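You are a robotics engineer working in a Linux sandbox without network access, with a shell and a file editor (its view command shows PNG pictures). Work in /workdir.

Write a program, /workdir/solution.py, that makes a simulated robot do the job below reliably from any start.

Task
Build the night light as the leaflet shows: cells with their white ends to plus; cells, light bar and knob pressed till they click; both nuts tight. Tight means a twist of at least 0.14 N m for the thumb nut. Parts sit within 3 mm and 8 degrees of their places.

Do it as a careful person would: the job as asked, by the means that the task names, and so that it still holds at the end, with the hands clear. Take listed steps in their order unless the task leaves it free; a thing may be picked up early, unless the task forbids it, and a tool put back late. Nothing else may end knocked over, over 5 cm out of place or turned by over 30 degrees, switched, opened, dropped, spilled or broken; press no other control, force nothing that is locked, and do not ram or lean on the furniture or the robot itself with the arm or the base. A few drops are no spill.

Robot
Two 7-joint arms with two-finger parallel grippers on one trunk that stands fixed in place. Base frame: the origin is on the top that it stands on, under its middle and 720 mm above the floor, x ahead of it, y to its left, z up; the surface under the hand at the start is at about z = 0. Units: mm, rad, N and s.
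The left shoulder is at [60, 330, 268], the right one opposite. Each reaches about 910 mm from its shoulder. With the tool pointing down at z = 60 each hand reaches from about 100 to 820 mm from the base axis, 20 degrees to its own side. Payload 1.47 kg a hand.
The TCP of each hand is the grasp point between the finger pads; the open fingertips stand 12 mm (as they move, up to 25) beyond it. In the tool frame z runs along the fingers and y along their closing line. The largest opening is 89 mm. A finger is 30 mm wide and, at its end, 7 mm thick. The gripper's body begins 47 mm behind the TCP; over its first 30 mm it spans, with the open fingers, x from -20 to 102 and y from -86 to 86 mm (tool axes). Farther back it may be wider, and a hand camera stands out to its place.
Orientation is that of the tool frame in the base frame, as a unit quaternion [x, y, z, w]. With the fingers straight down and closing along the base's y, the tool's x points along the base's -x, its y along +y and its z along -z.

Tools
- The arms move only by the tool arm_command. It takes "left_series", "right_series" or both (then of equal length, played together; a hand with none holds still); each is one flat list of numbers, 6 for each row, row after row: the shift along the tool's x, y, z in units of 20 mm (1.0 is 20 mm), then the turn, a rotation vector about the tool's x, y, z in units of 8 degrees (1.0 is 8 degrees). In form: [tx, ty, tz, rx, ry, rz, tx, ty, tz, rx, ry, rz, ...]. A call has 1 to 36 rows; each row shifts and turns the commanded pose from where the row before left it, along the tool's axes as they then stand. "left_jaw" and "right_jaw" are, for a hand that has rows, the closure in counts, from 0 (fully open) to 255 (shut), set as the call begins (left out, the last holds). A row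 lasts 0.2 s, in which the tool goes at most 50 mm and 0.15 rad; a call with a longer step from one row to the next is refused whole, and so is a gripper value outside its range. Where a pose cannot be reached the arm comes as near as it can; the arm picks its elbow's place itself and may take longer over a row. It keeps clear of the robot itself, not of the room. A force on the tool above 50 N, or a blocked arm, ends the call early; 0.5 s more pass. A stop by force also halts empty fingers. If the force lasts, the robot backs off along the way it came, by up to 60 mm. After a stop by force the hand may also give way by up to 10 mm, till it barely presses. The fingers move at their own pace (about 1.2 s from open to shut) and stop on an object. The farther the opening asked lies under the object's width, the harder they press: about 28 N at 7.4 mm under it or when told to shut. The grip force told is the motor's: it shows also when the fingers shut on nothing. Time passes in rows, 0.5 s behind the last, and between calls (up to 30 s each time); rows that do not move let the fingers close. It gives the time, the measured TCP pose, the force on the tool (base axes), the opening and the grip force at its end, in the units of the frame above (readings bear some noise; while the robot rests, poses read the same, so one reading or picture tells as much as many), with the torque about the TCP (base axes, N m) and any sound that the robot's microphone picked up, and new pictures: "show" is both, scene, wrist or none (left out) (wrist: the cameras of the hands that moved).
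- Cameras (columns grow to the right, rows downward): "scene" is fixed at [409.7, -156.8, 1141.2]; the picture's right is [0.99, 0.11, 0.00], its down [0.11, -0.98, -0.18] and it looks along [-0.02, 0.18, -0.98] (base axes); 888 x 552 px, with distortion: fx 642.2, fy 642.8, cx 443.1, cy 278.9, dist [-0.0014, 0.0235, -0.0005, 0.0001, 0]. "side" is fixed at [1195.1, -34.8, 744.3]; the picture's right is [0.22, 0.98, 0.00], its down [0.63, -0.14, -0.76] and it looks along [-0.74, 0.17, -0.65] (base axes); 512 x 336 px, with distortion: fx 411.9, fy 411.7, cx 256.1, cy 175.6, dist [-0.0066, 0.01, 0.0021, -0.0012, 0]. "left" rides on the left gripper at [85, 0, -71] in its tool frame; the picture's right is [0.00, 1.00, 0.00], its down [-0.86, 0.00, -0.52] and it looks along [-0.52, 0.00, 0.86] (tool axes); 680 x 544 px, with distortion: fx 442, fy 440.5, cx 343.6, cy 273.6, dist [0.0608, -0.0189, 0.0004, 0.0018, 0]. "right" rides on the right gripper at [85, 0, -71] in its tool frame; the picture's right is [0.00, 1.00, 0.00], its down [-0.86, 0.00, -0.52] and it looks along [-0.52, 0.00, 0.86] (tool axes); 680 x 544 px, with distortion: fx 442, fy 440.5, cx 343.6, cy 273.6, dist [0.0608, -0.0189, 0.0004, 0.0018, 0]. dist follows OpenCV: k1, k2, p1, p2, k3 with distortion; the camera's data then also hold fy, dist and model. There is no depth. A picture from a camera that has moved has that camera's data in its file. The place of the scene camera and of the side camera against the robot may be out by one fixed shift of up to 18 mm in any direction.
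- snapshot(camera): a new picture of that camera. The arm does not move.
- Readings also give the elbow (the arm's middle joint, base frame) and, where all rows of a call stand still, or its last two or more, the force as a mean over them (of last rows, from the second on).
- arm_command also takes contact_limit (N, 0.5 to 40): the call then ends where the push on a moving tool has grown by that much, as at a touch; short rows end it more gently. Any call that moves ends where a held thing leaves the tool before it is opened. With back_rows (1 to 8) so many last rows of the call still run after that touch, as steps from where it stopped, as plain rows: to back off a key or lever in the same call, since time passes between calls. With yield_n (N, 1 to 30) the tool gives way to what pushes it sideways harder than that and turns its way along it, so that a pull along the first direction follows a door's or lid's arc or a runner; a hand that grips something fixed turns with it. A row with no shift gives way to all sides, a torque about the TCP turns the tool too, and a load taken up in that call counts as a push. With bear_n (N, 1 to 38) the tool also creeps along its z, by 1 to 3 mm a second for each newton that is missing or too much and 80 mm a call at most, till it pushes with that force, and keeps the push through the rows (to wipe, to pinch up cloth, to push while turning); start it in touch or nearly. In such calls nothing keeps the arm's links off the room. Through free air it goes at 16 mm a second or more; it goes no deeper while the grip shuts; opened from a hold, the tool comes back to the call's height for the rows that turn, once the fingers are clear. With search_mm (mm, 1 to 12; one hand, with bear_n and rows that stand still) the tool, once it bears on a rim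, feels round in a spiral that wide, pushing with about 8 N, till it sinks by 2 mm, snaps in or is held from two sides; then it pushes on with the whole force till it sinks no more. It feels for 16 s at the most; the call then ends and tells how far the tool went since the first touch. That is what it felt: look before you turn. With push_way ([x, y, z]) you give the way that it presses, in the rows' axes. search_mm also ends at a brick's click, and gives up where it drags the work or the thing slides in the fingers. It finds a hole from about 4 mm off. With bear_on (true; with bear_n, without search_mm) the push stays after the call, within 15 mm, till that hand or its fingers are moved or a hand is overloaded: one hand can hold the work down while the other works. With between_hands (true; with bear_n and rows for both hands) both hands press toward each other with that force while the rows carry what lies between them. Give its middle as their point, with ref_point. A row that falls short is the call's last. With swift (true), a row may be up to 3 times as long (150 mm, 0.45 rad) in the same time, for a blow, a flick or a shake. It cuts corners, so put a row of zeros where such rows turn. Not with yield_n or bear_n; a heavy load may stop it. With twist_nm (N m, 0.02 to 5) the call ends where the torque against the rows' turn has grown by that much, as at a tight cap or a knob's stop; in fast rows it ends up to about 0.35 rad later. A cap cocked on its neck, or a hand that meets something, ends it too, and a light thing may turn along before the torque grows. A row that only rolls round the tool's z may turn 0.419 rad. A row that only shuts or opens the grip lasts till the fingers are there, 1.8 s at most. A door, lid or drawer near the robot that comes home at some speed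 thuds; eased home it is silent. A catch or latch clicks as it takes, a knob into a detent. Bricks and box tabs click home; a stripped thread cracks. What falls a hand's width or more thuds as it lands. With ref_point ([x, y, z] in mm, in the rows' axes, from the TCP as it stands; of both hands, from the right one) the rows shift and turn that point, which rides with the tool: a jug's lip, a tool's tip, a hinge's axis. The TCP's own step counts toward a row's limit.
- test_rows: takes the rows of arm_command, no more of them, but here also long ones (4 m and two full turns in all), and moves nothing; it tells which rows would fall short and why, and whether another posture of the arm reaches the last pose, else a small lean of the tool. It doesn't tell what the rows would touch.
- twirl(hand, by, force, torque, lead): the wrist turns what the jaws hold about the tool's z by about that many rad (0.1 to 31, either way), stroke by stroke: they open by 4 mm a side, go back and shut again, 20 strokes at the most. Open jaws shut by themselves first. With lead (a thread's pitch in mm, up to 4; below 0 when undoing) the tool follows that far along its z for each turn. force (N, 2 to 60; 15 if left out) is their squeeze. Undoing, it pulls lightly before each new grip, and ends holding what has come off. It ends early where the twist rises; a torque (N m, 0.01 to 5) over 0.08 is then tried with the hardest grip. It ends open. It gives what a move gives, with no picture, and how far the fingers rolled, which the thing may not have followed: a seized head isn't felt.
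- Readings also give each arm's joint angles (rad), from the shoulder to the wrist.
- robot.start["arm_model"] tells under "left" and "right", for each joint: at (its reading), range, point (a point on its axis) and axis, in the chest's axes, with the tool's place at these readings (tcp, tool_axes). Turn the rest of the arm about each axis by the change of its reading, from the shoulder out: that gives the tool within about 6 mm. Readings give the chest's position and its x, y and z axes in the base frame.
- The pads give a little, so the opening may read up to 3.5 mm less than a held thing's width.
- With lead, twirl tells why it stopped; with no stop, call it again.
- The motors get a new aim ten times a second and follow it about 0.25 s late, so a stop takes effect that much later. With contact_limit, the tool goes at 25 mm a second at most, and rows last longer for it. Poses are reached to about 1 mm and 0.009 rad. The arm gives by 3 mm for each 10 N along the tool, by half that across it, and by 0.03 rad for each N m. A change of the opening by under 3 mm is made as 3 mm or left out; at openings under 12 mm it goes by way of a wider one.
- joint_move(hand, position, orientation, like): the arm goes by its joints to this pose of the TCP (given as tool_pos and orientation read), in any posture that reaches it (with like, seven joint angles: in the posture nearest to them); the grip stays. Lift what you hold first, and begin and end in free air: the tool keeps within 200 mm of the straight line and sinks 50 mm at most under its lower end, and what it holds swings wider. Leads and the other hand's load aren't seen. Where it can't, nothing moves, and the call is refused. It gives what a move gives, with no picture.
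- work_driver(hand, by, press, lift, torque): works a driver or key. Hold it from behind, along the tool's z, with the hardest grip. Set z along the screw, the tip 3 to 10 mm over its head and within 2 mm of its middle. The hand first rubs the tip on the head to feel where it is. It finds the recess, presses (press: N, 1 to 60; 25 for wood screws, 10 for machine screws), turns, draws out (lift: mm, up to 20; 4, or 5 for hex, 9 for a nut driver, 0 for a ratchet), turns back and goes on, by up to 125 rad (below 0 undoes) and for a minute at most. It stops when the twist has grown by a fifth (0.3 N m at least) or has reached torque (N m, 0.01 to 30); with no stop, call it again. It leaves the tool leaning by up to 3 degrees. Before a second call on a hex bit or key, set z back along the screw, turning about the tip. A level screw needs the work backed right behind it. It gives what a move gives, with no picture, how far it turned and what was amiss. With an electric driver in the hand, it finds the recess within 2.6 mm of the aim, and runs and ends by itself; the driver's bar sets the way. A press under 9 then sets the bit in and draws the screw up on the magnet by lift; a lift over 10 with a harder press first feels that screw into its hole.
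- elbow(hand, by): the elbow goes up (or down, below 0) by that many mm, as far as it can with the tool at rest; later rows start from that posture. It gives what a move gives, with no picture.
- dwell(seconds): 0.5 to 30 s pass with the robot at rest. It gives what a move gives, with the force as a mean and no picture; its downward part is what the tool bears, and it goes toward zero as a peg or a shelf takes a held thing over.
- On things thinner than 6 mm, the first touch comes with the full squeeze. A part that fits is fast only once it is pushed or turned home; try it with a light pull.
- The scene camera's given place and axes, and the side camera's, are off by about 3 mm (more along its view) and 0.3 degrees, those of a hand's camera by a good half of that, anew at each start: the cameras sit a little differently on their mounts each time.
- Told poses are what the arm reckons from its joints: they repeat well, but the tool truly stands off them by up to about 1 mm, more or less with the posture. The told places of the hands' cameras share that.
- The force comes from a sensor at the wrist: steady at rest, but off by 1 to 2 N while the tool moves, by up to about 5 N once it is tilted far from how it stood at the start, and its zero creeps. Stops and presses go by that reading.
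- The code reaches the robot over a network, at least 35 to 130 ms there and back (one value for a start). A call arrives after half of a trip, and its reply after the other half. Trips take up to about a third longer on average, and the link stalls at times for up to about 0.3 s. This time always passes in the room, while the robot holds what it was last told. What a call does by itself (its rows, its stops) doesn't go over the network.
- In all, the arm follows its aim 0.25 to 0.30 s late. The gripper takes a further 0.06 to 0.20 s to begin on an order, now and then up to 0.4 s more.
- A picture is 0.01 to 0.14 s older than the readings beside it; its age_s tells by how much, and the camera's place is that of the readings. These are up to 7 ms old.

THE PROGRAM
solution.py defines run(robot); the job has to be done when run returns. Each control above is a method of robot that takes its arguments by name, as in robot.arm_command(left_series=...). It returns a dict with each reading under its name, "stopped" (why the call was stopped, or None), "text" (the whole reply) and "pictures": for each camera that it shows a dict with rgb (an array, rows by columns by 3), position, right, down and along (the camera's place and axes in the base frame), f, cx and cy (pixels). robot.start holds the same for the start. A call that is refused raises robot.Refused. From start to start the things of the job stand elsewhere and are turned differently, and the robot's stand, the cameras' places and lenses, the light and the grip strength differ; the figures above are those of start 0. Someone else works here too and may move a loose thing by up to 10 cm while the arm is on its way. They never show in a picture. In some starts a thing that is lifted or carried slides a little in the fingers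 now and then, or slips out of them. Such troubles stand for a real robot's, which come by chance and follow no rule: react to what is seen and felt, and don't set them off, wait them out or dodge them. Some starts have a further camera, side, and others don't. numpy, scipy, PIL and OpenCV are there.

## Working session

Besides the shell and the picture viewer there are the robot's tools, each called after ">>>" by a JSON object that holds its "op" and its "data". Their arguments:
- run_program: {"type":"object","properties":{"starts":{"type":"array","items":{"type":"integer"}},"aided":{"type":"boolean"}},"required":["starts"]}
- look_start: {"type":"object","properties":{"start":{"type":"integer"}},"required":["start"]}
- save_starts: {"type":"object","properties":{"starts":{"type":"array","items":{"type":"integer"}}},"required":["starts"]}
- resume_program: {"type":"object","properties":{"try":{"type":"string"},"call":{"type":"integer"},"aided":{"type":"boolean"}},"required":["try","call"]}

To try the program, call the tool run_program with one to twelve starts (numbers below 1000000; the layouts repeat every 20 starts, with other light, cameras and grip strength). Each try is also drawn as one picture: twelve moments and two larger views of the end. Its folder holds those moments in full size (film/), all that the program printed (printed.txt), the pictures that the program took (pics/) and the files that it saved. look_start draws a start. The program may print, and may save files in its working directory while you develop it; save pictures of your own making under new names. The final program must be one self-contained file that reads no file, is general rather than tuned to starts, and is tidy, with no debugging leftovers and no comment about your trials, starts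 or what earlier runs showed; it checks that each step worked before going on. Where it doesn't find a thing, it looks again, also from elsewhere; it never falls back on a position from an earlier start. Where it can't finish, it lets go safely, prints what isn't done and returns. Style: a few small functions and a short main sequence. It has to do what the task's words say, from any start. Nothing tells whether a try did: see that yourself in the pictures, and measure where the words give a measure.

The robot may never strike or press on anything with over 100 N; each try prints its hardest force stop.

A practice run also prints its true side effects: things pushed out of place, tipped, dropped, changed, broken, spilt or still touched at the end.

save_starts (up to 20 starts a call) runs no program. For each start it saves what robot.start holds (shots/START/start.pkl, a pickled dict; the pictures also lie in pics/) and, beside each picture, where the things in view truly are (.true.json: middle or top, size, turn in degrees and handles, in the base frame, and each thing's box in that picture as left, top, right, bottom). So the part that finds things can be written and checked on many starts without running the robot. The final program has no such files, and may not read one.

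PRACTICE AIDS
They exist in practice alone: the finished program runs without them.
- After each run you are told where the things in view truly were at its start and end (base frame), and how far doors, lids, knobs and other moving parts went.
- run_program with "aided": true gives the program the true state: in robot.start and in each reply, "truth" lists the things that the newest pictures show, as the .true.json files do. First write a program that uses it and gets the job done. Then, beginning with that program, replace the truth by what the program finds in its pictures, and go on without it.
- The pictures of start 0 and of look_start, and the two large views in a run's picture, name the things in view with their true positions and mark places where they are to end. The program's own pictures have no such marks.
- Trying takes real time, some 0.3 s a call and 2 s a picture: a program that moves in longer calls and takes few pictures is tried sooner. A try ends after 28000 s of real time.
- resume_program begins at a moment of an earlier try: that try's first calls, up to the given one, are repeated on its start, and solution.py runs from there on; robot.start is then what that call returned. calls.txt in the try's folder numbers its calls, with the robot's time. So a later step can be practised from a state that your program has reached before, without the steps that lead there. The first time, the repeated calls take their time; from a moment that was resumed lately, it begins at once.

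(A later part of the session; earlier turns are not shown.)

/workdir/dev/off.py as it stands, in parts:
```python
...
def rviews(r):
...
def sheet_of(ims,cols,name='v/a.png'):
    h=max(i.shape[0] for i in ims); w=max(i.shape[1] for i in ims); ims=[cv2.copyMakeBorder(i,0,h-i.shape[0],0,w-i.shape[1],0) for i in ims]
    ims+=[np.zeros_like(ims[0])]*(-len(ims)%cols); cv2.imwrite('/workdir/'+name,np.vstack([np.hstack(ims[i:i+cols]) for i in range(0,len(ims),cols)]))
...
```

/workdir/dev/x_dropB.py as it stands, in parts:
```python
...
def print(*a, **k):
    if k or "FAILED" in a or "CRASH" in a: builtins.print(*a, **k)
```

>>> {"op": "run_program", "data": {"starts": [212,213,214,215,216,217,218,219,220]}}

```text
start 212: the program ran to its end; ended at 1212 s after 617 calls; force stops 0; side effects: none; picture: runs/034_start212/film.png
truly, at the start (base frame, mm): slotted cover middle [385.0, 100.0, 29.0], turned 90.0 degrees; forest panel middle [580.0, 305.0, 38.0], turned 90.0 degrees; mountain panel middle [495.0, 305.0, 52.0], turned 90.0 degrees; sun panel middle [408.0, 305.0, 68.0], turned 90.0 degrees; battery cell middle [473.0, -215.0, 7.0], turned -174.0 degrees; battery cell middle [691.0, -139.0, 7.0], turned -91.0 degrees; light bar middle [653.0, 120.0, 12.0], turned 54.0 degrees; thumb nut middle [440.0, -145.0, 29.0], turned 90.0 degrees; thumb nut middle [440.0, -80.0, 29.0], turned 90.0 degrees; dimmer knob middle [349.0, -108.0, 18.0], turned 125.0 degrees; night light base middle [520.0, 100.0, 39.0], turned 90.0 degrees; night light kit board middle [490.0, 100.0, 14.0], turned 90.0 degrees; night light leaflet middle [204.0, 47.0, 133.0], turned 89.0 degrees
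truly, at the end (base frame, mm): slotted cover middle [501.0, 102.0, 39.0], turned 89.0 degrees; forest panel middle [516.0, 101.0, 77.0], turned 89.0 degrees; mountain panel middle [501.0, 102.0, 91.0], turned 89.0 degrees; sun panel middle [486.0, 102.0, 108.0], turned 89.0 degrees; battery cell middle [502.0, 130.0, 31.0], turned 90.0 degrees; battery cell middle [501.0, 71.0, 31.0], turned 89.0 degrees; light bar middle [502.0, 101.0, 40.0], turned -91.0 degrees; thumb nut middle [503.0, 185.0, 65.0], turned 124.0 degrees; thumb nut middle [501.0, 17.0, 65.0], turned 83.0 degrees; dimmer knob middle [550.0, 101.0, 31.0], turned -176.0 degrees

start 213: the program ran to its end; ended at 1231 s after 645 calls; force stops 0; side effects: none; picture: runs/034_start213/film.png
truly, at the start (base frame, mm): slotted cover middle [343.0, 81.0, 29.0], turned 45.0 degrees; forest panel middle [626.0, 88.0, 38.0], turned 45.0 degrees; mountain panel middle [566.0, 148.0, 52.0], turned 45.0 degrees; sun panel middle [505.0, 210.0, 68.0], turned 45.0 degrees; battery cell middle [161.0, -218.0, 7.0], turned 79.0 degrees; battery cell middle [317.0, -152.0, 17.0], turned 2.0 degrees; light bar middle [506.0, -129.0, 12.0], turned 85.0 degrees; thumb nut middle [209.0, -131.0, 29.0], turned 45.0 degrees; thumb nut middle [255.0, -85.0, 29.0], turned 45.0 degrees; dimmer knob middle [313.0, -288.0, 18.0], turned -42.0 degrees; night light leaflet middle [218.0, 236.0, 133.0], turned 51.0 degrees; night light kit board middle [417.0, 7.0, 14.0], turned 45.0 degrees; night light base middle [438.0, -14.0, 39.0], turned 45.0 degrees
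truly, at the end (base frame, mm): slotted cover middle [421.0, -3.0, 39.0], turned 44.0 degrees; forest panel middle [432.0, -14.0, 77.0], turned 44.0 degrees; mountain panel middle [421.0, -3.0, 91.0], turned 44.0 degrees; sun panel middle [411.0, 7.0, 108.0], turned 44.0 degrees; battery cell middle [399.0, -24.0, 31.0], turned 44.0 degrees; battery cell middle [442.0, 17.0, 31.0], turned 44.0 degrees; light bar middle [421.0, -3.0, 40.0], turned 44.0 degrees; thumb nut middle [481.0, 55.0, 65.0], turned 82.0 degrees; thumb nut middle [361.0, -62.0, 65.0], turned 36.0 degrees; dimmer knob middle [454.0, -38.0, 31.0], turned -22.0 degrees; night light leaflet middle [218.0, 236.0, 133.0], turned 51.0 degrees

start 214: the program ran to its end; ended at 1412 s after 722 calls; force stops 0; side effects: none; picture: runs/034_start214/film.png
truly, at the start (base frame, mm): slotted cover middle [331.0, 57.0, 29.0], turned 63.0 degrees; forest panel middle [626.0, 88.0, 38.0], turned 45.0 degrees; mountain panel middle [566.0, 148.0, 52.0], turned 45.0 degrees; sun panel middle [505.0, 210.0, 68.0], turned 45.0 degrees; battery cell middle [183.0, -212.0, 12.0], turned 25.0 degrees; battery cell middle [148.0, -199.0, 7.0], turned -4.0 degrees; light bar middle [396.0, -183.0, 17.0], turned -63.0 degrees; thumb nut middle [209.0, -131.0, 29.0], turned 45.0 degrees; thumb nut middle [255.0, -85.0, 29.0], turned 45.0 degrees; dimmer knob middle [101.0, -63.0, 11.0], turned -136.0 degrees; night light leaflet middle [294.0, 316.0, 133.0], turned 51.0 degrees; night light kit board middle [417.0, 7.0, 14.0], turned 45.0 degrees; night light base middle [438.0, -14.0, 39.0], turned 45.0 degrees
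truly, at the end (base frame, mm): slotted cover middle [424.0, -1.0, 39.0], turned 43.0 degrees; forest panel middle [434.0, -12.0, 77.0], turned 43.0 degrees; mountain panel middle [424.0, -1.0, 91.0], turned 43.0 degrees; sun panel middle [414.0, 9.0, 108.0], turned 43.0 degrees; battery cell middle [445.0, 19.0, 31.0], turned 43.0 degrees; battery cell middle [402.0, -22.0, 31.0], turned 43.0 degrees; light bar middle [424.0, -1.0, 40.0], turned 44.0 degrees; thumb nut middle [485.0, 57.0, 65.0], turned 79.0 degrees; thumb nut middle [363.0, -59.0, 65.0], turned 75.0 degrees; dimmer knob middle [457.0, -36.0, 31.0], turned 2.0 degrees; night light leaflet middle [294.0, 316.0, 133.0], turned 51.0 degrees
the arm found no way
the knob slipped out of the fingers

start 215: the program ran to its end; ended at 1260 s after 650 calls; force stops 0; side effects: none; picture: runs/034_start215/film.png
truly, at the start (base frame, mm): slotted cover middle [356.0, 98.0, 29.0], turned 75.0 degrees; forest panel middle [626.0, 88.0, 38.0], turned 45.0 degrees; mountain panel middle [566.0, 148.0, 52.0], turned 45.0 degrees; sun panel middle [505.0, 210.0, 68.0], turned 45.0 degrees; battery cell middle [200.0, -216.0, 14.0], turned -149.0 degrees; battery cell middle [441.0, -225.0, 12.0], turned -25.0 degrees; light bar middle [282.0, -294.0, 7.0], turned -44.0 degrees; thumb nut middle [209.0, -131.0, 29.0], turned 45.0 degrees; thumb nut middle [255.0, -85.0, 29.0], turned 45.0 degrees; dimmer knob middle [209.0, 38.0, 13.0], turned -39.0 degrees; night light base middle [438.0, -14.0, 39.0], turned 45.0 degrees; night light kit board middle [417.0, 7.0, 14.0], turned 45.0 degrees; night light leaflet middle [218.0, 235.0, 133.0], turned 46.0 degrees
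truly, at the end (base frame, mm): slotted cover middle [426.0, 2.0, 39.0], turned 45.0 degrees; forest panel middle [437.0, -9.0, 77.0], turned 45.0 degrees; mountain panel middle [427.0, 2.0, 91.0], turned 45.0 degrees; sun panel middle [416.0, 12.0, 108.0], turned 45.0 degrees; battery cell middle [446.0, 22.0, 31.0], turned 45.0 degrees; battery cell middle [405.0, -20.0, 31.0], turned 45.0 degrees; light bar middle [426.0, 1.0, 40.0], turned -135.0 degrees; thumb nut middle [485.0, 60.0, 65.0], turned 85.0 degrees; thumb nut middle [367.0, -58.0, 65.0], turned 37.0 degrees; dimmer knob middle [460.0, -33.0, 31.0], turned 38.0 degrees; night light leaflet middle [218.0, 235.0, 133.0], turned 46.0 degrees

start 216: the program ran to its end; ended at 1143 s after 591 calls; force stops 0; side effects: none; picture: runs/034_start216/film.png
truly, at the start (base frame, mm): slotted cover middle [325.0, 99.0, 29.0], turned -126.0 degrees; forest panel middle [661.0, 124.0, 38.0], turned 45.0 degrees; mountain panel middle [601.0, 184.0, 52.0], turned 45.0 degrees; sun panel middle [540.0, 245.0, 68.0], turned 45.0 degrees; battery cell middle [193.0, -170.0, 7.0], turned -106.0 degrees; battery cell middle [610.0, 95.0, 17.0], turned -48.0 degrees; light bar middle [342.0, -199.0, 20.0], turned -112.0 degrees; thumb nut middle [244.0, -95.0, 29.0], turned 45.0 degrees; thumb nut middle [290.0, -49.0, 29.0], turned 45.0 degrees; dimmer knob middle [276.0, -122.0, 18.0], turned 124.0 degrees; night light leaflet middle [279.0, 298.0, 133.0], turned 46.0 degrees; night light kit board middle [453.0, 42.0, 14.0], turned 45.0 degrees; night light base middle [474.0, 21.0, 39.0], turned 45.0 degrees
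truly, at the end (base frame, mm): slotted cover middle [459.0, 36.0, 39.0], turned -135.0 degrees; forest panel middle [469.0, 25.0, 77.0], turned 45.0 degrees; mountain panel middle [459.0, 36.0, 91.0], turned 45.0 degrees; sun panel middle [448.0, 46.0, 108.0], turned 45.0 degrees; battery cell middle [437.0, 14.0, 31.0], turned 45.0 degrees; battery cell middle [479.0, 56.0, 31.0], turned 45.0 degrees; light bar middle [458.0, 35.0, 40.0], turned 45.0 degrees; thumb nut middle [518.0, 95.0, 65.0], turned 83.0 degrees; thumb nut middle [399.0, -24.0, 65.0], turned 61.0 degrees; dimmer knob middle [492.0, 1.0, 31.0], turned -52.0 degrees; night light leaflet middle [279.0, 298.0, 133.0], turned 46.0 degrees

start 217: the program ran to its end; ended at 1411 s after 745 calls; force stops 0; side effects: none; picture: runs/034_start217/film.png
truly, at the start (base frame, mm): slotted cover middle [337.0, 61.0, 29.0], turned -148.0 degrees; forest panel middle [626.0, 88.0, 38.0], turned 45.0 degrees; mountain panel middle [566.0, 148.0, 52.0], turned 45.0 degrees; sun panel middle [505.0, 210.0, 68.0], turned 45.0 degrees; battery cell middle [215.0, -311.0, 7.0], turned -3.0 degrees; battery cell middle [462.0, -157.0, 17.0], turned 135.0 degrees; light bar middle [417.0, -225.0, 12.0], turned 80.0 degrees; thumb nut middle [209.0, -131.0, 29.0], turned 45.0 degrees; thumb nut middle [255.0, -85.0, 29.0], turned 45.0 degrees; dimmer knob middle [277.0, -152.0, 18.0], turned 64.0 degrees; night light leaflet middle [272.0, 295.0, 133.0], turned 42.0 degrees; night light kit board middle [417.0, 7.0, 14.0], turned 45.0 degrees; night light base middle [438.0, -14.0, 39.0], turned 45.0 degrees
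truly, at the end (base frame, mm): slotted cover middle [426.0, 2.0, 39.0], turned -136.0 degrees; forest panel middle [436.0, -9.0, 77.0], turned 44.0 degrees; mountain panel middle [426.0, 2.0, 91.0], turned 44.0 degrees; sun panel middle [416.0, 12.0, 108.0], turned 44.0 degrees; battery cell middle [404.0, -20.0, 31.0], turned 44.0 degrees; battery cell middle [447.0, 21.0, 31.0], turned 44.0 degrees; light bar middle [426.0, 1.0, 40.0], turned 44.0 degrees; thumb nut middle [486.0, 60.0, 65.0], turned 89.0 degrees; thumb nut middle [365.0, -57.0, 65.0], turned 19.0 degrees; dimmer knob middle [459.0, -33.0, 31.0], turned -25.0 degrees; night light leaflet middle [272.0, 295.0, 133.0], turned 42.0 degrees
the cell slipped out of the fingers
the thumb nut slipped out of the fingers
the forest panel is out of reach
the forest panel is out of reach

start 218: the program ran to its end; ended at 1243 s after 645 calls; force stops 0; side effects: none; picture: runs/034_start218/film.png
truly, at the start (base frame, mm): slotted cover middle [385.0, 100.0, 29.0], turned 90.0 degrees; forest panel middle [580.0, 305.0, 38.0], turned 90.0 degrees; mountain panel middle [495.0, 305.0, 52.0], turned 90.0 degrees; sun panel middle [409.0, 305.0, 68.0], turned 90.0 degrees; battery cell middle [508.0, -222.0, 12.0], turned -92.0 degrees; battery cell middle [568.0, -135.0, 17.0], turned -137.0 degrees; light bar middle [669.0, 111.0, 12.0], turned 113.0 degrees; thumb nut middle [440.0, -145.0, 29.0], turned 90.0 degrees; thumb nut middle [440.0, -80.0, 29.0], turned 90.0 degrees; dimmer knob middle [663.0, -4.0, 8.0], turned 106.0 degrees; night light leaflet middle [166.0, 7.0, 133.0], turned 92.0 degrees; night light kit board middle [490.0, 100.0, 14.0], turned 90.0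 degrees; night light base middle [520.0, 100.0, 39.0], turned 90.0 degrees
truly, at the end (base frame, mm): slotted cover middle [590.0, 270.0, 39.0], turned 92.0 degrees; forest panel middle [625.0, 304.0, 48.0], turned 90.0 degrees; mountain panel middle [521.0, 398.0, 52.0], turned 92.0 degrees; sun panel middle [437.0, 396.0, 68.0], turned 92.0 degrees; battery cell middle [591.0, 240.0, 31.0], turned 92.0 degrees; battery cell middle [589.0, 299.0, 31.0], turned 92.0 degrees; light bar middle [590.0, 270.0, 40.0], turned 92.0 degrees; thumb nut middle [587.0, 354.0, 65.0], turned 122.0 degrees; thumb nut middle [593.0, 186.0, 65.0], turned 110.0 degrees; dimmer knob middle [638.0, 272.0, 31.0], turned 118.0 degrees
the arm fell short
no grip was found for the forest panel
no grip was found for the forest panel
no grip was found for the forest panel
no grip was found for the forest panel
no grip was found for the forest panel
the forest panel could not be put in its place; not done: forest panel, mountain panel, sun panel

start 219: the program ran to its end; ended at 671 s after 359 calls; force stops 0; side effects: nl cell0 on the floor; picture: runs/034_start219/film.png
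truly, at the start (base frame, mm): slotted cover middle [382.0, 75.0, 29.0], turned 67.0 degrees; forest panel middle [580.0, 305.0, 38.0], turned 90.0 degrees; mountain panel middle [495.0, 305.0, 52.0], turned 90.0 degrees; sun panel middle [408.0, 305.0, 68.0], turned 90.0 degrees; battery cell middle [536.0, -238.0, 7.0], turned -1.0 degrees; battery cell middle [356.0, -122.0, 17.0], turned 80.0 degrees; light bar middle [584.0, -152.0, 20.0], turned -25.0 degrees; thumb nut middle [440.0, -145.0, 29.0], turned 90.0 degrees; thumb nut middle [440.0, -80.0, 29.0], turned 90.0 degrees; dimmer knob middle [640.0, -56.0, 18.0], turned -38.0 degrees; night light base middle [520.0, 100.0, 39.0], turned 90.0 degrees; night light kit board middle [490.0, 100.0, 14.0], turned 90.0 degrees; night light leaflet middle [190.0, 43.0, 133.0], turned 86.0 degrees
truly, at the end (base frame, mm): slotted cover middle [382.0, 75.0, 29.0], turned 67.0 degrees; forest panel middle [580.0, 305.0, 38.0], turned 90.0 degrees; mountain panel middle [495.0, 305.0, 52.0], turned 90.0 degrees; sun panel middle [408.0, 305.0, 68.0], turned 90.0 degrees; battery cell middle [438.0, -570.0, -713.0], turned 109.0 degrees; battery cell middle [502.0, 130.0, 31.0], turned 90.0 degrees; light bar middle [585.0, -152.0, 20.0], turned -25.0 degrees; thumb nut middle [440.0, -145.0, 29.0], turned 90.0 degrees; thumb nut middle [440.0, -80.0, 29.0], turned 90.0 degrees; dimmer knob middle [640.0, -56.0, 18.0], turned -38.0 degrees
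the cell slipped out of the fingers
the cell was not found
the cell was not found
the cell was not found
the cell was not found
the cell was not found
the cell could not be put in its place; not done: cell, light bar, cover, thumb nut, thumb nut, knob, forest panel, mountain panel, sun panel

start 220: the program ran to its end; ended at 103 s after 40 calls; force stops 0; side effects: none; picture: runs/034_start220/film.png
truly, at the start (base frame, mm): slotted cover middle [314.0, 89.0, 29.0], turned 39.0 degrees; forest panel middle [627.0, 89.0, 38.0], turned 46.0 degrees; mountain panel middle [579.0, 161.0, 52.0], turned 45.0 degrees; sun panel middle [641.0, 285.0, 8.0], turned 71.0 degrees; battery cell middle [170.0, -201.0, 7.0], turned -79.0 degrees; battery cell middle [520.0, -135.0, 7.0], turned -138.0 degrees; light bar middle [291.0, -244.0, 18.0], turned -121.0 degrees; thumb nut middle [209.0, -131.0, 29.0], turned 45.0 degrees; thumb nut middle [255.0, -85.0, 29.0], turned 45.0 degrees; dimmer knob middle [154.0, -62.0, 18.0], turned 86.0 degrees; night light kit board middle [417.0, 7.0, 14.0], turned 45.0 degrees; night light base middle [438.0, -14.0, 39.0], turned 45.0 degrees; night light leaflet middle [752.0, 235.0, 106.0], turned -172.0 degrees
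truly, at the end (base frame, mm): slotted cover middle [314.0, 89.0, 29.0], turned 39.0 degrees; forest panel middle [627.0, 89.0, 38.0], turned 46.0 degrees; mountain panel middle [579.0, 161.0, 52.0], turned 45.0 degrees; battery cell middle [170.0, -201.0, 7.0], turned -79.0 degrees; battery cell middle [520.0, -135.0, 7.0], turned -138.0 degrees; light bar middle [291.0, -244.0, 18.0], turned -121.0 degrees; thumb nut middle [209.0, -131.0, 29.0], turned 45.0 degrees; thumb nut middle [255.0, -85.0, 29.0], turned 45.0 degrees; dimmer knob middle [154.0, -62.0, 18.0], turned 86.0 degrees
the leaflet is not standing and may be lying on parts that do not show; not done: cell, cell, light bar, cover, thumb nut, thumb nut, knob, forest panel, mountain panel, sun panel
```

```bash
cd /workdir; cat tr.sh; grep -n "DONE\|TROUBLE\|search\|>>" runs/034_start218/log.txt | cut -c1-170 | head -70; echo; grep -n "DONE\|TROUBLE\|search\|>>\|plan\|picked" runs/034_start219/log.txt | cut -c1-200 | sed -n 14,40p
```

```text
#!/bin/bash
# tr.sh RUN_START from_pattern nlines
grep -Ev "${4:-go [rl] |reach err|touch|push|roll|>> |calibrate|refit board}" runs/$1/log.txt | awk -v p="$2" '$0~p{f=1} f' | cut -c1-200 | head -${3:-30}
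9:#15 23s search board 0.63 [490.6 101.6 13.1] yaw 89.9 lean 0.0
10:#15 23s search leaflet 0.66 [166.6 7.6 133.6] yaw 92.4 lean 0.0
11:#15 23s search base 0.79 [520.2 100.9 38.9] yaw 89.9 lean 0.0 (3 cpu)
12:#15 23s search cover 0.90 [385.3 101.1 28.9] yaw 89.9 lean 0.2 (4 cpu)
13:#15 23s search forest panel 0.84 [580.9 306.2 37.7] yaw 89.8 lean 1.1
14:#15 23s search mountain panel 0.72 [495.1 305.0 51.4] yaw 90.4 lean 0.2
15:#15 23s search sun panel 0.90 [409.3 305.5 68.1] yaw 89.8 lean 1.4
16:#15 23s search light bar 0.71 [669.1 111.7 13.2] yaw 113.1 lean 4.9 (3 cpu)
17:#15 23s search thumb nut 0.83 [440.2 -79.1 28.4] yaw 0.4 lean 0.0 (4 cpu)
18:#15 23s search thumb nut 0.82 [440.1 -144.0 27.7] yaw 2.7 lean 0.0 (4 cpu)
19:#15 23s search cell 0.90 [568.5 -134.0 16.2] yaw -136.8 lean 6.6
20:#15 23s search cell 0.88 [508.2 -220.9 10.8] yaw -92.0 lean 13.7
21:#15 23s search knob 0.92 [663.2 -3.0 6.4] yaw 2.0 lean 0.6
41:#49 107s     >> stopped in row 12 (right hand): the force on the tool changed by as much as was asked; the commanded pose now lies on the row's line, as far along as t
61:#72 142s     >> stopped in row 10 (right hand): the force on the tool changed by as much as was asked; the commanded pose now lies on the row's line, as far along as t
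72:#83 161s     >> stopped in row 6 (right hand): the force on the tool changed by as much as was asked; the commanded pose now lies on the row's line, as far along as th
75:#85 164s     >> heard: snap
87:#95 181s === DONE cell (8 cpu)
105:#120 222s     >> stopped in row 9 (right hand): the force on the tool changed by as much as was asked; the commanded pose now lies on the row's line, as far along as 
116:#131 240s     >> stopped in row 6 (right hand): the force on the tool changed by as much as was asked; the commanded pose now lies on the row's line, as far along as 
119:#133 243s     >> heard: snap
131:#143 259s === DONE cell (4 cpu)
153:#172 317s     >> stopped in row 8 (left hand): the force on the tool changed by as much as was asked; the commanded pose now lies on the row's line, as far along as t
164:#186 337s     >> stopped in row 6 (left hand): the force on the tool changed by as much as was asked; the commanded pose now lies on the row's line, as far along as t
169:#190 343s     >> heard: snap
179:#198 355s === DONE light bar (16 cpu)
198:#216 391s     >> stopped in row 30 (left hand): the force on the tool changed by as much as was asked; the commanded pose now lies on the row's line, as far along as 
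207:#223 400s === DONE cover (3 cpu)
225:#245 433s     >> stopped in row 9 (left hand): the force on the tool changed by as much as was asked; the commanded pose now lies on the row's line, as far along as t
284:#345 665s     >> stopped in row 20 (left hand): the torque grew by the amount asked; the commanded pose is now the measured one
289:#349 676s     >> stopped in row 15 (left hand): the torque grew by the amount asked; the commanded pose is now the measured one
297:#357 687s === DONE thumb nut (5 cpu)
315:#376 717s     >> stopped in row 8 (left hand): the force on the tool changed by as much as was asked; the commanded pose now lies on the row's line, as far along as t
374:#471 949s     >> stopped in row 19 (left hand): the torque grew by the amount asked; the commanded pose is now the measured one
379:#475 959s     >> stopped in row 18 (left hand): the torque grew by the amount asked; the commanded pose is now the measured one
387:#483 971s === DONE thumb nut (5 cpu)
407:#511 1025s     >> stopped in row 11 (right hand): the force on the tool changed by as much as was asked; the commanded pose now lies on the row's line, as far along a
419:#527 1052s     >> stopped in row 5 (left hand): the force on the tool changed by as much as was asked; the commanded pose now lies on the row's line, as far along as 
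425:#532 1060s     >> heard: snap
435:#540 1073s === DONE knob (10 cpu)
454:#562 1108s     >> stopped in row 5 (left hand): the force on the tool changed by as much as was asked; the commanded pose now lies on the row's line, as far along as 
458:#565 1111s     >> stopped in row 4 (left hand): the force on the tool changed by as much as was asked; the commanded pose now lies on the row's line, as far along as 
461:#567 1114s     >> stopped in row 3 (left hand): the force on the tool changed by as much as was asked; the commanded pose now lies on the row's line, as far along as 
464:#569 1116s     >> stopped in row 3 (left hand): the force on the tool changed by as much as was asked; the commanded pose now lies on the row's line, as far along as 
473:#576 1124s !!! TROUBLE the arm fell short 
477:#579 1128s !!! TROUBLE the board is not where it was 
478:#580 1131s     >> stopped in row 11 (left hand): the force on the tool changed by as much as was asked; the commanded pose now lies on the row's line, as far along as
485:#587 1142s search base 0.43 [608.3 270.0 39.5] yaw 92.0 lean 0.0
500:#595 1156s !!! TROUBLE no grip was found for the forest panel 
524:#611 1186s !!! TROUBLE no grip was found for the forest panel 
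539:#619 1199s !!! TROUBLE no grip was found for the forest panel 
563:#635 1224s !!! TROUBLE no grip was found for the forest panel 
578:#643 1236s !!! TROUBLE no grip was found for the forest panel 
579:#643 1236s !!! TROUBLE the forest panel could not be put in its place 

31:#24 70s plan cell direct 0.5 left gap 27 grip [-0.0 -0.0 28.7] z [0.00 0.00 -1.00] tool z [0.00 -0.02 -1.00]
35:#33 84s picked cell last look 0.87 [356.6 -122.8 18.0] yaw 80.6 lean 1.0 in tool [0.7 0.0 20.7] gap 13.9 F [-0.1 0.1 0.3]
43:#43 99s     >> stopped in row 9 (left hand): the force on the tool changed by as much as was asked; the commanded pose now lies on the row's line, as far along as the tool got
54:#54 117s     >> stopped in row 6 (left hand): the force on the tool changed by as much as was asked; the commanded pose now lies on the row's line, as far along as the tool got
58:#57 121s     >> heard: snap
69:#66 136s === DONE cell (3 cpu)
75:#78 156s plan cell direct 0.5 right gap 27 grip [0.0 0.0 28.7] z [0.00 -0.00 -1.00] tool z [-0.00 0.00 -1.00]
79:#85 167s picked cell last look 0.82 [535.7 -237.9 6.8] yaw -0.8 lean 0.1 in tool [-0.3 -0.0 21.3] gap 13.9 F [-0.2 0.2 0.0]
80:#89 173s     >> stopped (right hand): the held thing left the tool; the commanded pose is now the measured one
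81:#89 173s !!! TROUBLE the cell slipped out of the fingers 
82:#90 176s     >> heard: thud
92:#99 198s search cell 0.61 [632.1 -189.8 15.6] yaw 156.2 lean 1.9
103:#117 232s search cell 0.27 [641.8 177.5 17.4] yaw -91.7 lean 2.5
110:#129 251s search cell 0.24 [639.9 140.6 16.1] yaw 98.6 lean 19.6
117:#143 273s search cell 0.25 [641.3 177.1 17.3] yaw -93.6 lean 2.1
118:#143 273s !!! TROUBLE the cell was not found 
129:#159 305s search cell 0.10 [618.4 -159.6 16.7] yaw -157.5 lean 0.5
135:#171 323s search cell 0.26 [640.1 177.1 17.3] yaw -99.4 lean 1.9
142:#183 346s search cell 0.22 [641.1 25.1 16.5] yaw 98.4 lean 1.1
149:#197 366s search cell 0.25 [639.3 176.3 18.1] yaw -100.2 lean 3.8
150:#197 366s !!! TROUBLE the cell was not found 
161:#209 390s search cell 0.35 [788.3 -82.1 8.6] yaw 53.9 lean 15.2
170:#227 427s search cell 0.25 [640.0 177.3 17.1] yaw -99.9 lean 1.3
177:#239 449s search cell 0.23 [640.4 140.5 14.7] yaw 99.1 lean 18.4
184:#253 475s search cell 0.24 [640.0 24.8 16.2] yaw 98.9 lean 3.4
185:#253 475s !!! TROUBLE the cell was not found 
194:#266 504s search cell 0.31 [804.7 -293.4 10.2] yaw -172.7 lean 4.7
```

View /workdir/runs/034_start218/film.png

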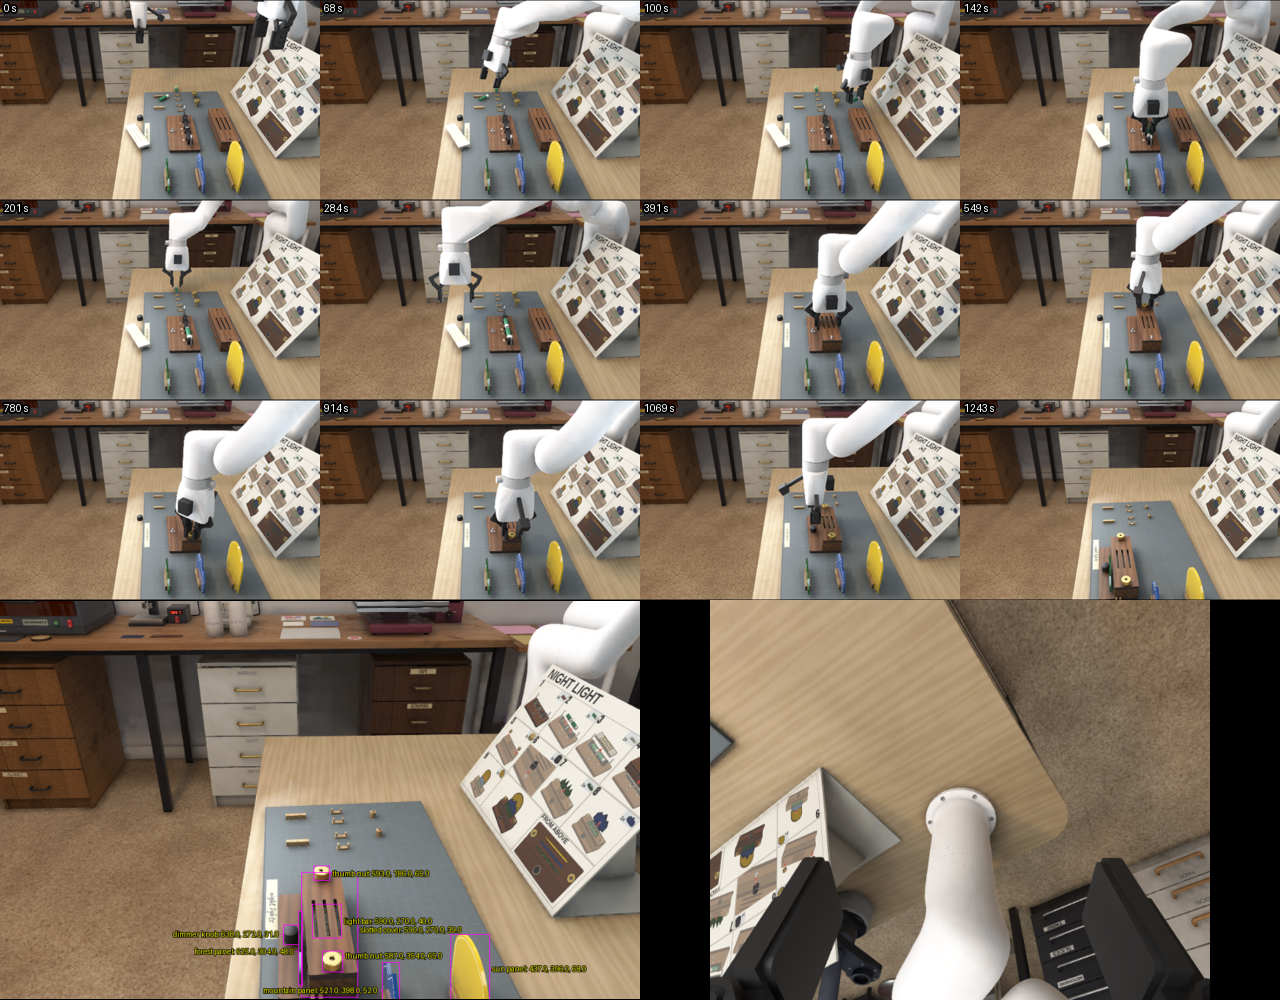

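```bash
cd /workdir; sed -n 436,486p runs/034_start218/log.txt | cut -c1-190; sed -n 72,104p runs/034_start219/log.txt | cut -c1-190; grep -c . /tmp/s0.txt /tmp/s1.txt
```

```text
#541 1076s    go l [581 286 142] q [0.6 0.3 -0.6 2.0 0.2 0.9 -1.6] links 45
#543 1080s    go l [601 306 142] q [0.7 0.4 -0.7 1.9 0.3 1.0 -0.2] links 45
#544 1081s   refit board n2 0.79 [489.4 99.1 13.3] yaw 89.8 lean 0.0
#544 1081s   refit forest panel n2 0.86 [580.5 304.0 37.9] yaw 89.8 lean 0.6
#544 1081s seat? forest panel inf miss [64.8 202.3 -39.8]
#544 1081s plan forest panel direct 0.6 left gap 17 grip [-0.0 -0.0 42.9] z [0.00 0.00 -1.00] tool z [0.01 0.00 -1.00]
#544 1081s plan forest panel passing inf 
#547 1087s    go l [580 304 98] q [0.6 0.4 -0.6 2.0 0.3 0.8 -1.7] links 43
#550 1090s    reach err [0.1 -0.4 0.3] l [580.3 303.6 79.3] gap 16.6 F [0.0 0.0 0.0] Mz 0.0
#551 1093s    touch False l [580.0 303.6 52.3] gap 16.6 F [-0.1 0.1 -0.4] Mz 0.0
#552 1095s picked forest panel last look 0.90 [580.3 304.0 37.8] yaw 89.8 lean 0.1 in tool [-0.5 0.0 14.5] gap 3.8 F [-0.2 0.0 -0.3]
#556 1101s    go l [471 101 135] q [0.5 0.1 -0.0 2.2 0.0 0.8 -1.1] links 39
#557 1102s   held 0.57 in tool [-0.5 -0.1 14.5] turn [-0.0 0.0 -0.0] [470.4 101.6 120.9] yaw 89.9 lean 0.1
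#557 1102s   refit base n1 0.94 [518.4 101.4 39.0] yaw 89.7 lean 0.0
#558 1103s    go l [515 101 119] q [0.5 0.3 -0.0 2.0 0.0 0.8 -1.1] links 37
#559 1104s   held 0.64 in tool [-0.4 -0.0 15.7] turn [-0.0 -0.0 -0.0] [515.4 101.6 103.4] yaw 89.9 lean 0.1
#559 1104s   refit base n2 0.93 [518.5 101.6 38.8] yaw 89.7 lean 0.0
#561 1106s    reach err [0.2 0.4 0.0] l [509.8 101.6 117.3] gap 3.8 F [0.0 0.0 0.0] Mz -0.01
#562 1108s     >> stopped in row 5 (left hand): the force on the tool changed by as much as was asked; the commanded pose now lies on the row's line, as far along as the tool got
#562 1108s    touch True l [509.4 101.2 112.7] gap 3.8 F [-1.3 -0.3 0.4] Mz 0.0
#563 1109s    tapped [-0.4 -0.0 27.1]
#564 1110s    reach err [0.0 -0.2 -0.3] l [515.6 101.0 122.4] gap 3.8 F [0.0 0.0 0.0] Mz 0.0
#565 1111s     >> stopped in row 4 (left hand): the force on the tool changed by as much as was asked; the commanded pose now lies on the row's line, as far along as the tool got
#565 1111s    touch True l [515.9 100.8 121.2] gap 3.8 F [0.0 0.5 0.6] Mz -0.01
#566 1112s    push 4 l [515.5 101.1 121.1] gap 3.8 F [-0.6 -0.2 3.7] Mz 0.03
#567 1114s     >> stopped in row 3 (left hand): the force on the tool changed by as much as was asked; the commanded pose now lies on the row's line, as far along as the tool got
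#567 1114s    touch True l [515.4 101.3 121.1] gap 3.8 F [0.4 0.0 0.8] Mz -0.01
#568 1115s    push 4 l [515.0 101.4 121.2] gap 3.8 F [0.5 0.5 3.8] Mz -0.01
#569 1116s     >> stopped in row 3 (left hand): the force on the tool changed by as much as was asked; the commanded pose now lies on the row's line, as far along as the tool got
#569 1116s    touch True l [514.7 101.5 121.2] gap 3.8 F [0.5 0.2 0.8] Mz 0.0
#570 1117s    push 4 l [514.5 102.2 121.1] gap 3.8 F [0.7 -0.7 3.1] Mz -0.01
#572 1120s    go l [471 101 148] q [0.5 0.1 0.0 2.2 0.0 0.9 -1.1] links 38
#573 1121s   held 0.65 in tool [-0.4 -0.0 15.7] turn [-0.0 -0.0 -0.0] [470.3 102.2 131.7] yaw 89.9 lean 0.1
#573 1121s   refit base n1 0.80 [512.1 101.9 38.9] yaw 90.0 lean 0.0
#574 1122s    go l [509 102 120] q [0.5 0.2 -0.0 2.1 0.0 0.8 -1.1] links 36
#575 1123s   held 0.65 in tool [-0.4 -0.0 15.7] turn [-0.0 -0.0 -0.0] [509.2 102.0 104.5] yaw 89.9 lean 0.1
#575 1123s   refit base n2 0.94 [512.2 101.9 38.8] yaw 89.9 lean 0.0
#576 1124s !!! TROUBLE the arm fell short 
#578 1127s    go l [625 303 100] q [0.6 0.6 -0.6 1.8 0.4 0.9 -1.8] links 35
#579 1128s   held 0.69 in tool [-0.4 -0.0 16.5] turn [-0.0 -0.0 0.0] [625.1 303.8 83.6] yaw 90.0 lean 0.1
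#579 1128s   refit board n1 0.07 [496.0 99.3 13.5] yaw 91.9 lean 0.0
#579 1128s !!! TROUBLE the board is not where it was 
#580 1131s     >> stopped in row 11 (left hand): the force on the tool changed by as much as was asked; the commanded pose now lies on the row's line, as far along as the tool got
#580 1131s    touch True l [625.4 303.4 83.8] gap 3.8 F [-0.2 0.1 1.0] Mz 0.0
#582 1134s released
#583 1136s    go l [536 60 190] q [0.5 0.3 0.0 1.8 -0.0 1.1 -0.5] links 39
#586 1141s    go l [554 126 190] q [0.6 0.3 -0.3 1.8 0.1 1.1 0.9] links 45
#587 1142s   refit board n2 0.03 [490.1 100.8 13.5] yaw 89.7 lean 0.0
#587 1142s   refit base n2 0.04 [514.0 100.4 39.0] yaw 90.3 lean 0.0
#587 1142s search base 0.43 [608.3 270.0 39.5] yaw 92.0 lean 0.0
#588 1146s    go l [657 270 190] q [0.7 0.6 -0.8 1.5 0.4 1.2 -0.2] links 35
#77 155s    go r [542 -235 87] q [0.2 0.3 -0.0 2.1 0.0 0.7 -0.3] links 45
#78 156s   refit cell n2 0.85 [536.0 -238.0 6.9] yaw -0.7 lean 0.2
#78 156s seat? cell inf miss [33.0 -309.3 -24.5]
#78 156s plan cell direct 0.5 right gap 27 grip [0.0 0.0 28.7] z [0.00 -0.00 -1.00] tool z [-0.00 0.00 -1.00]
#80 159s    go r [536 -238 74] q [0.2 0.3 -0.0 2.2 0.0 0.7 0.2] links 45
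#83 164s    reach err [0.1 0.2 -0.1] r [535.9 -237.7 44.5] gap 26.9 F [0.0 0.0 0.0] Mz 0.01
#84 166s    touch False r [536.0 -237.4 28.0] gap 26.9 F [-0.7 0.4 -0.5] Mz 0.01
#85 167s picked cell last look 0.82 [535.7 -237.9 6.8] yaw -0.8 lean 0.1 in tool [-0.3 -0.0 21.3] gap 13.9 F [-0.2 0.2 0.0]
#89 173s     >> stopped (right hand): the held thing left the tool; the commanded pose is now the measured one
#89 173s !!! TROUBLE the cell slipped out of the fingers 
#90 176s     >> heard: thud
#90 176s    go r [479 125 190] q [0.8 0.5 0.0 1.4 -0.0 1.2 -1.8] links 45
#93 185s    go r [497 59 190] q [0.7 0.4 -0.0 1.6 0.0 1.1 2.8] links 45
#94 186s   refit board n2 0.58 [491.1 98.6 13.1] yaw 90.3 lean 0.0
#94 186s   refit base n2 0.69 [521.3 99.9 38.7] yaw 90.2 lean 0.0
#96 190s    go r [523 -101 87] q [0.5 0.3 -0.0 2.0 0.0 0.8 2.5] links 44
#98 197s    go r [521 -93 87] q [0.4 0.3 0.1 2.0 -0.0 0.8 -2.1] links 45
#99 198s   refit board n2 0.40 [490.1 99.7 13.2] yaw 90.2 lean 0.0
#99 198s   refit light bar n2 0.77 [585.2 -152.1 21.8] yaw 155.0 lean 2.6
#99 198s   refit cell n2 0.04 [522.2 -93.4 16.1] yaw -131.6 lean 3.3
#99 198s search cell 0.61 [632.1 -189.8 15.6] yaw 156.2 lean 1.9
#102 209s    go r [627 -193 95] q [0.3 0.5 -0.0 1.7 0.0 0.9 2.8] links 45
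#104 213s    go r [635 -195 95] q [0.2 0.6 0.0 1.7 -0.0 0.9 1.3] links 45
#105 214s   refit board n2 0.42 [489.8 99.5 13.3] yaw 90.0 lean 0.0
#105 214s   refit light bar n2 0.81 [585.1 -152.4 20.5] yaw 155.0 lean 3.2
#105 214s   refit cell n2 0.13 [627.3 -197.7 20.9] yaw -1.4 lean 4.2
#108 218s    go r [250 -130 430] q [1.2 -0.7 0.1 2.1 -0.5 1.8 1.7] links 45
#110 221s    go r [540 -150 380] q [0.6 -0.1 -0.0 1.9 -0.5 1.1 1.2] links 44
#113 226s    go r [260 -470 420] q [0.6 -1.0 -0.5 2.0 -0.4 2.0 0.7] links 44
#114 228s    go l [250 130 430] q [1.2 -0.6 0.1 2.1 -0.5 1.8 1.7] links 45
#116 231s    go l [540 150 380] q [0.6 -0.1 -0.0 1.9 -0.5 1.2 1.2] links 44
#117 232s search cell 0.27 [641.8 177.5 17.4] yaw -91.7 lean 2.5
#119 237s    go l [260 470 420] q [0.6 -1.0 -0.5 2.0 -0.4 2.0 0.7] links 44
/tmp/s0.txt:147
/tmp/s1.txt:147
```

```bash
cd /workdir/dev; cat > t218.py <<'EOF'
from off import *
V=[v for v in rviews('034_start218') if 545<v.call<590]
print([v.call for v in V])
ims=[]
for v in V[:9]:
    im=v.rgb[:,:,::-1].copy(); cv2.putText(im,str(v.call),(10,30),0,1,(0,0,255),2); ims.append(cv2.resize(im,None,fx=.8,fy=.8))
sheet_of(ims,3)
EOF
python t218.py; cat /tmp/s0.txt /tmp/s1.txt | grep -c " ok "; cat /tmp/s0.txt /tmp/s1.txt | grep -o '!![^!]*!!' | sort | uniq -c
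```

```text
[548, 557, 559, 573, 575, 579, 585, 587, 589]
276
      7 !!a pose is out of reach!!
      1 !!no clear way was found!!
     24 !!no grip was found for the cell!!
     42 !!no grip was found for the knob!!
     36 !!there is no free spot!!
```

View /workdir/v/a.png

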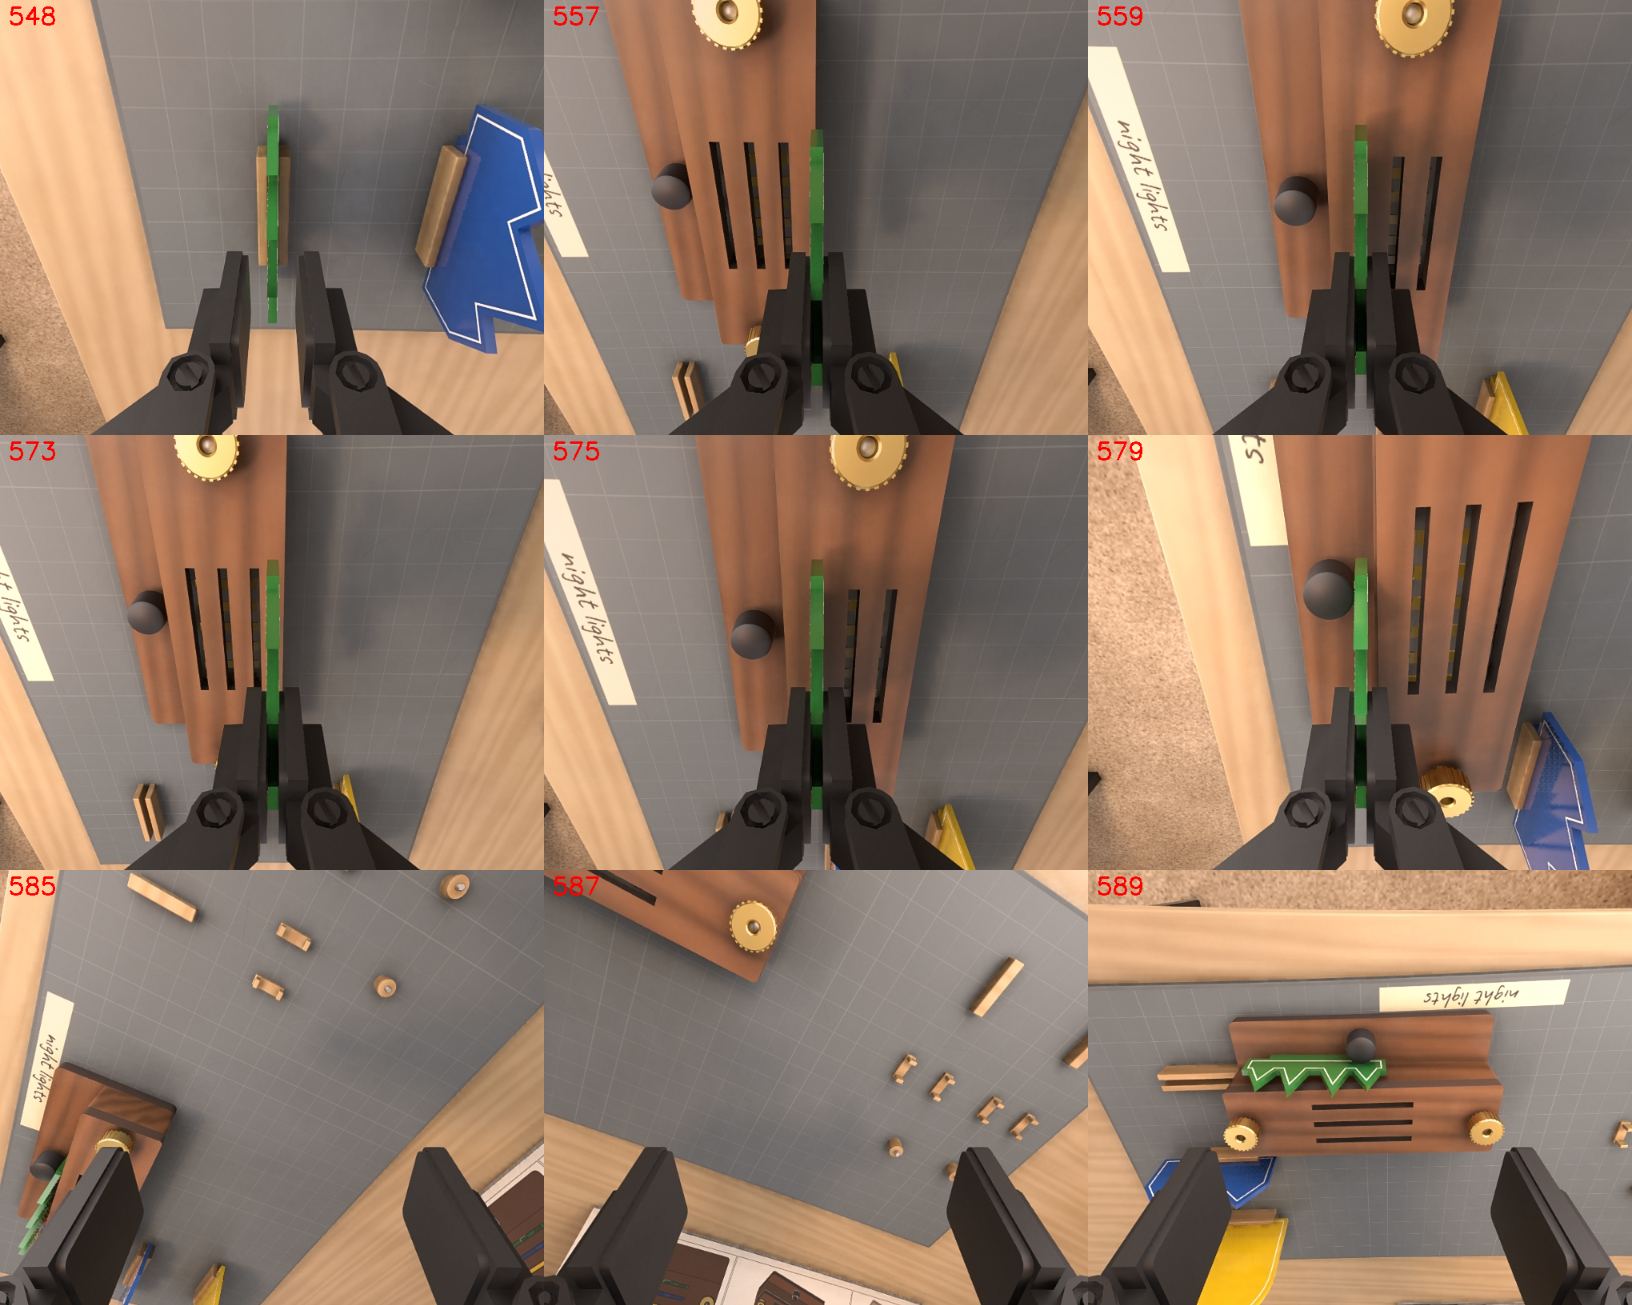

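```bash
cd /workdir; for r in 212 213 215 216; do awk '/picked forest/{f=1} /DONE forest/{f=0} f' runs/034_start$r/log.txt | grep "held\|tapped" | cut -c1-75 | head -3 | tr '\n' ' '; echo; done; sed -n 552,582p runs/034_start218/calls.txt | tr '\n' ';'; cd dev; cat > t218.py <<'EOF'
from off import *
ims=[]
for r,pick in (('034_start212',None),('034_start218',None)):
    V=[v for v in rviews(r) if v.d['held'] and 'forest' in v.d['held'][0]]
    for v in V[:(2 if '212' in r else 5)]:
        im=cv2.convertScaleAbs(cv2.resize(v.rgb[130:544,290:400,::-1],None,fx=2.2,fy=2.2,interpolation=cv2.INTER_CUBIC),alpha=1.6); cv2.putText(im,r[-3:]+' '+str(v.call),(5,30),0,.8,(0,0,255),2); ims.append(im)
sheet_of(ims,7)
EOF
python t218.py
```

```text
#539 1080s   held 0.86 in tool [0.2 -0.0 14.9] turn [-0.1 -0.0 -0.0] [472.6 #541 1082s   held 0.84 in tool [0.2 -0.0 14.8] turn [-0.1 -0.0 -0.0] [517.1 #544 1088s    tapped [0.2 -0.0 14.5] 
#569 1107s   held 0.82 in tool [-0.2 0.0 13.7] turn [0.1 0.0 0.0] [400.9 17 #571 1109s   held 0.83 in tool [-0.2 0.0 13.7] turn [0.1 0.0 0.0] [432.1 -1 #574 1114s    tapped [-0.2 0.0 13.8] 
#568 1128s   held 0.87 in tool [0.4 -0.1 14.3] turn [0.0 0.0 -0.1] [404.4 2 #570 1130s   held 0.87 in tool [0.4 -0.1 14.2] turn [0.0 0.0 -0.1] [437.0 - #575 1137s    tapped [0.4 -0.1 15.3] 
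#509 1010s   held 0.88 in tool [-0.2 0.1 14.9] turn [0.0 -0.0 0.1] [437.3 5 #511 1012s   held 0.84 in tool [-0.2 0.2 14.9] turn [0.0 -0.0 0.1] [468.2 2 #514 1017s    tapped [-0.2 0.2 15.2] 
552 1094.6 s arm_command;553 1096.6 s arm_command;554 1098.2 s arm_command;555 1100.1 s joint_move;556 1101.0 s joint_move;557 1101.8 s arm_command;558 1102.9 s joint_move;559 1103.7 s arm_command;560 1104.9 s arm_command;561 1105.9 s arm_command;562 1107.5 s arm_command;563 1108.9 s arm_command;564 1109.9 s arm_command;565 1111.2 s arm_command;566 1112.5 s arm_command;567 1113.6 s arm_command;568 1114.8 s arm_command;569 1116.0 s arm_command;570 1117.3 s arm_command;571 1119.3 s arm_command;572 1120.3 s joint_move;573 1121.1 s arm_command;574 1122.4 s joint_move;575 1123.2 s arm_command;576 1124.4 s arm_command;577 1126.1 s joint_move;578 1127.0 s joint_move;579 1127.8 s arm_command;580 1130.6 s arm_command;581 1131.8 s arm_command;582 1133.8 s arm_command;
```

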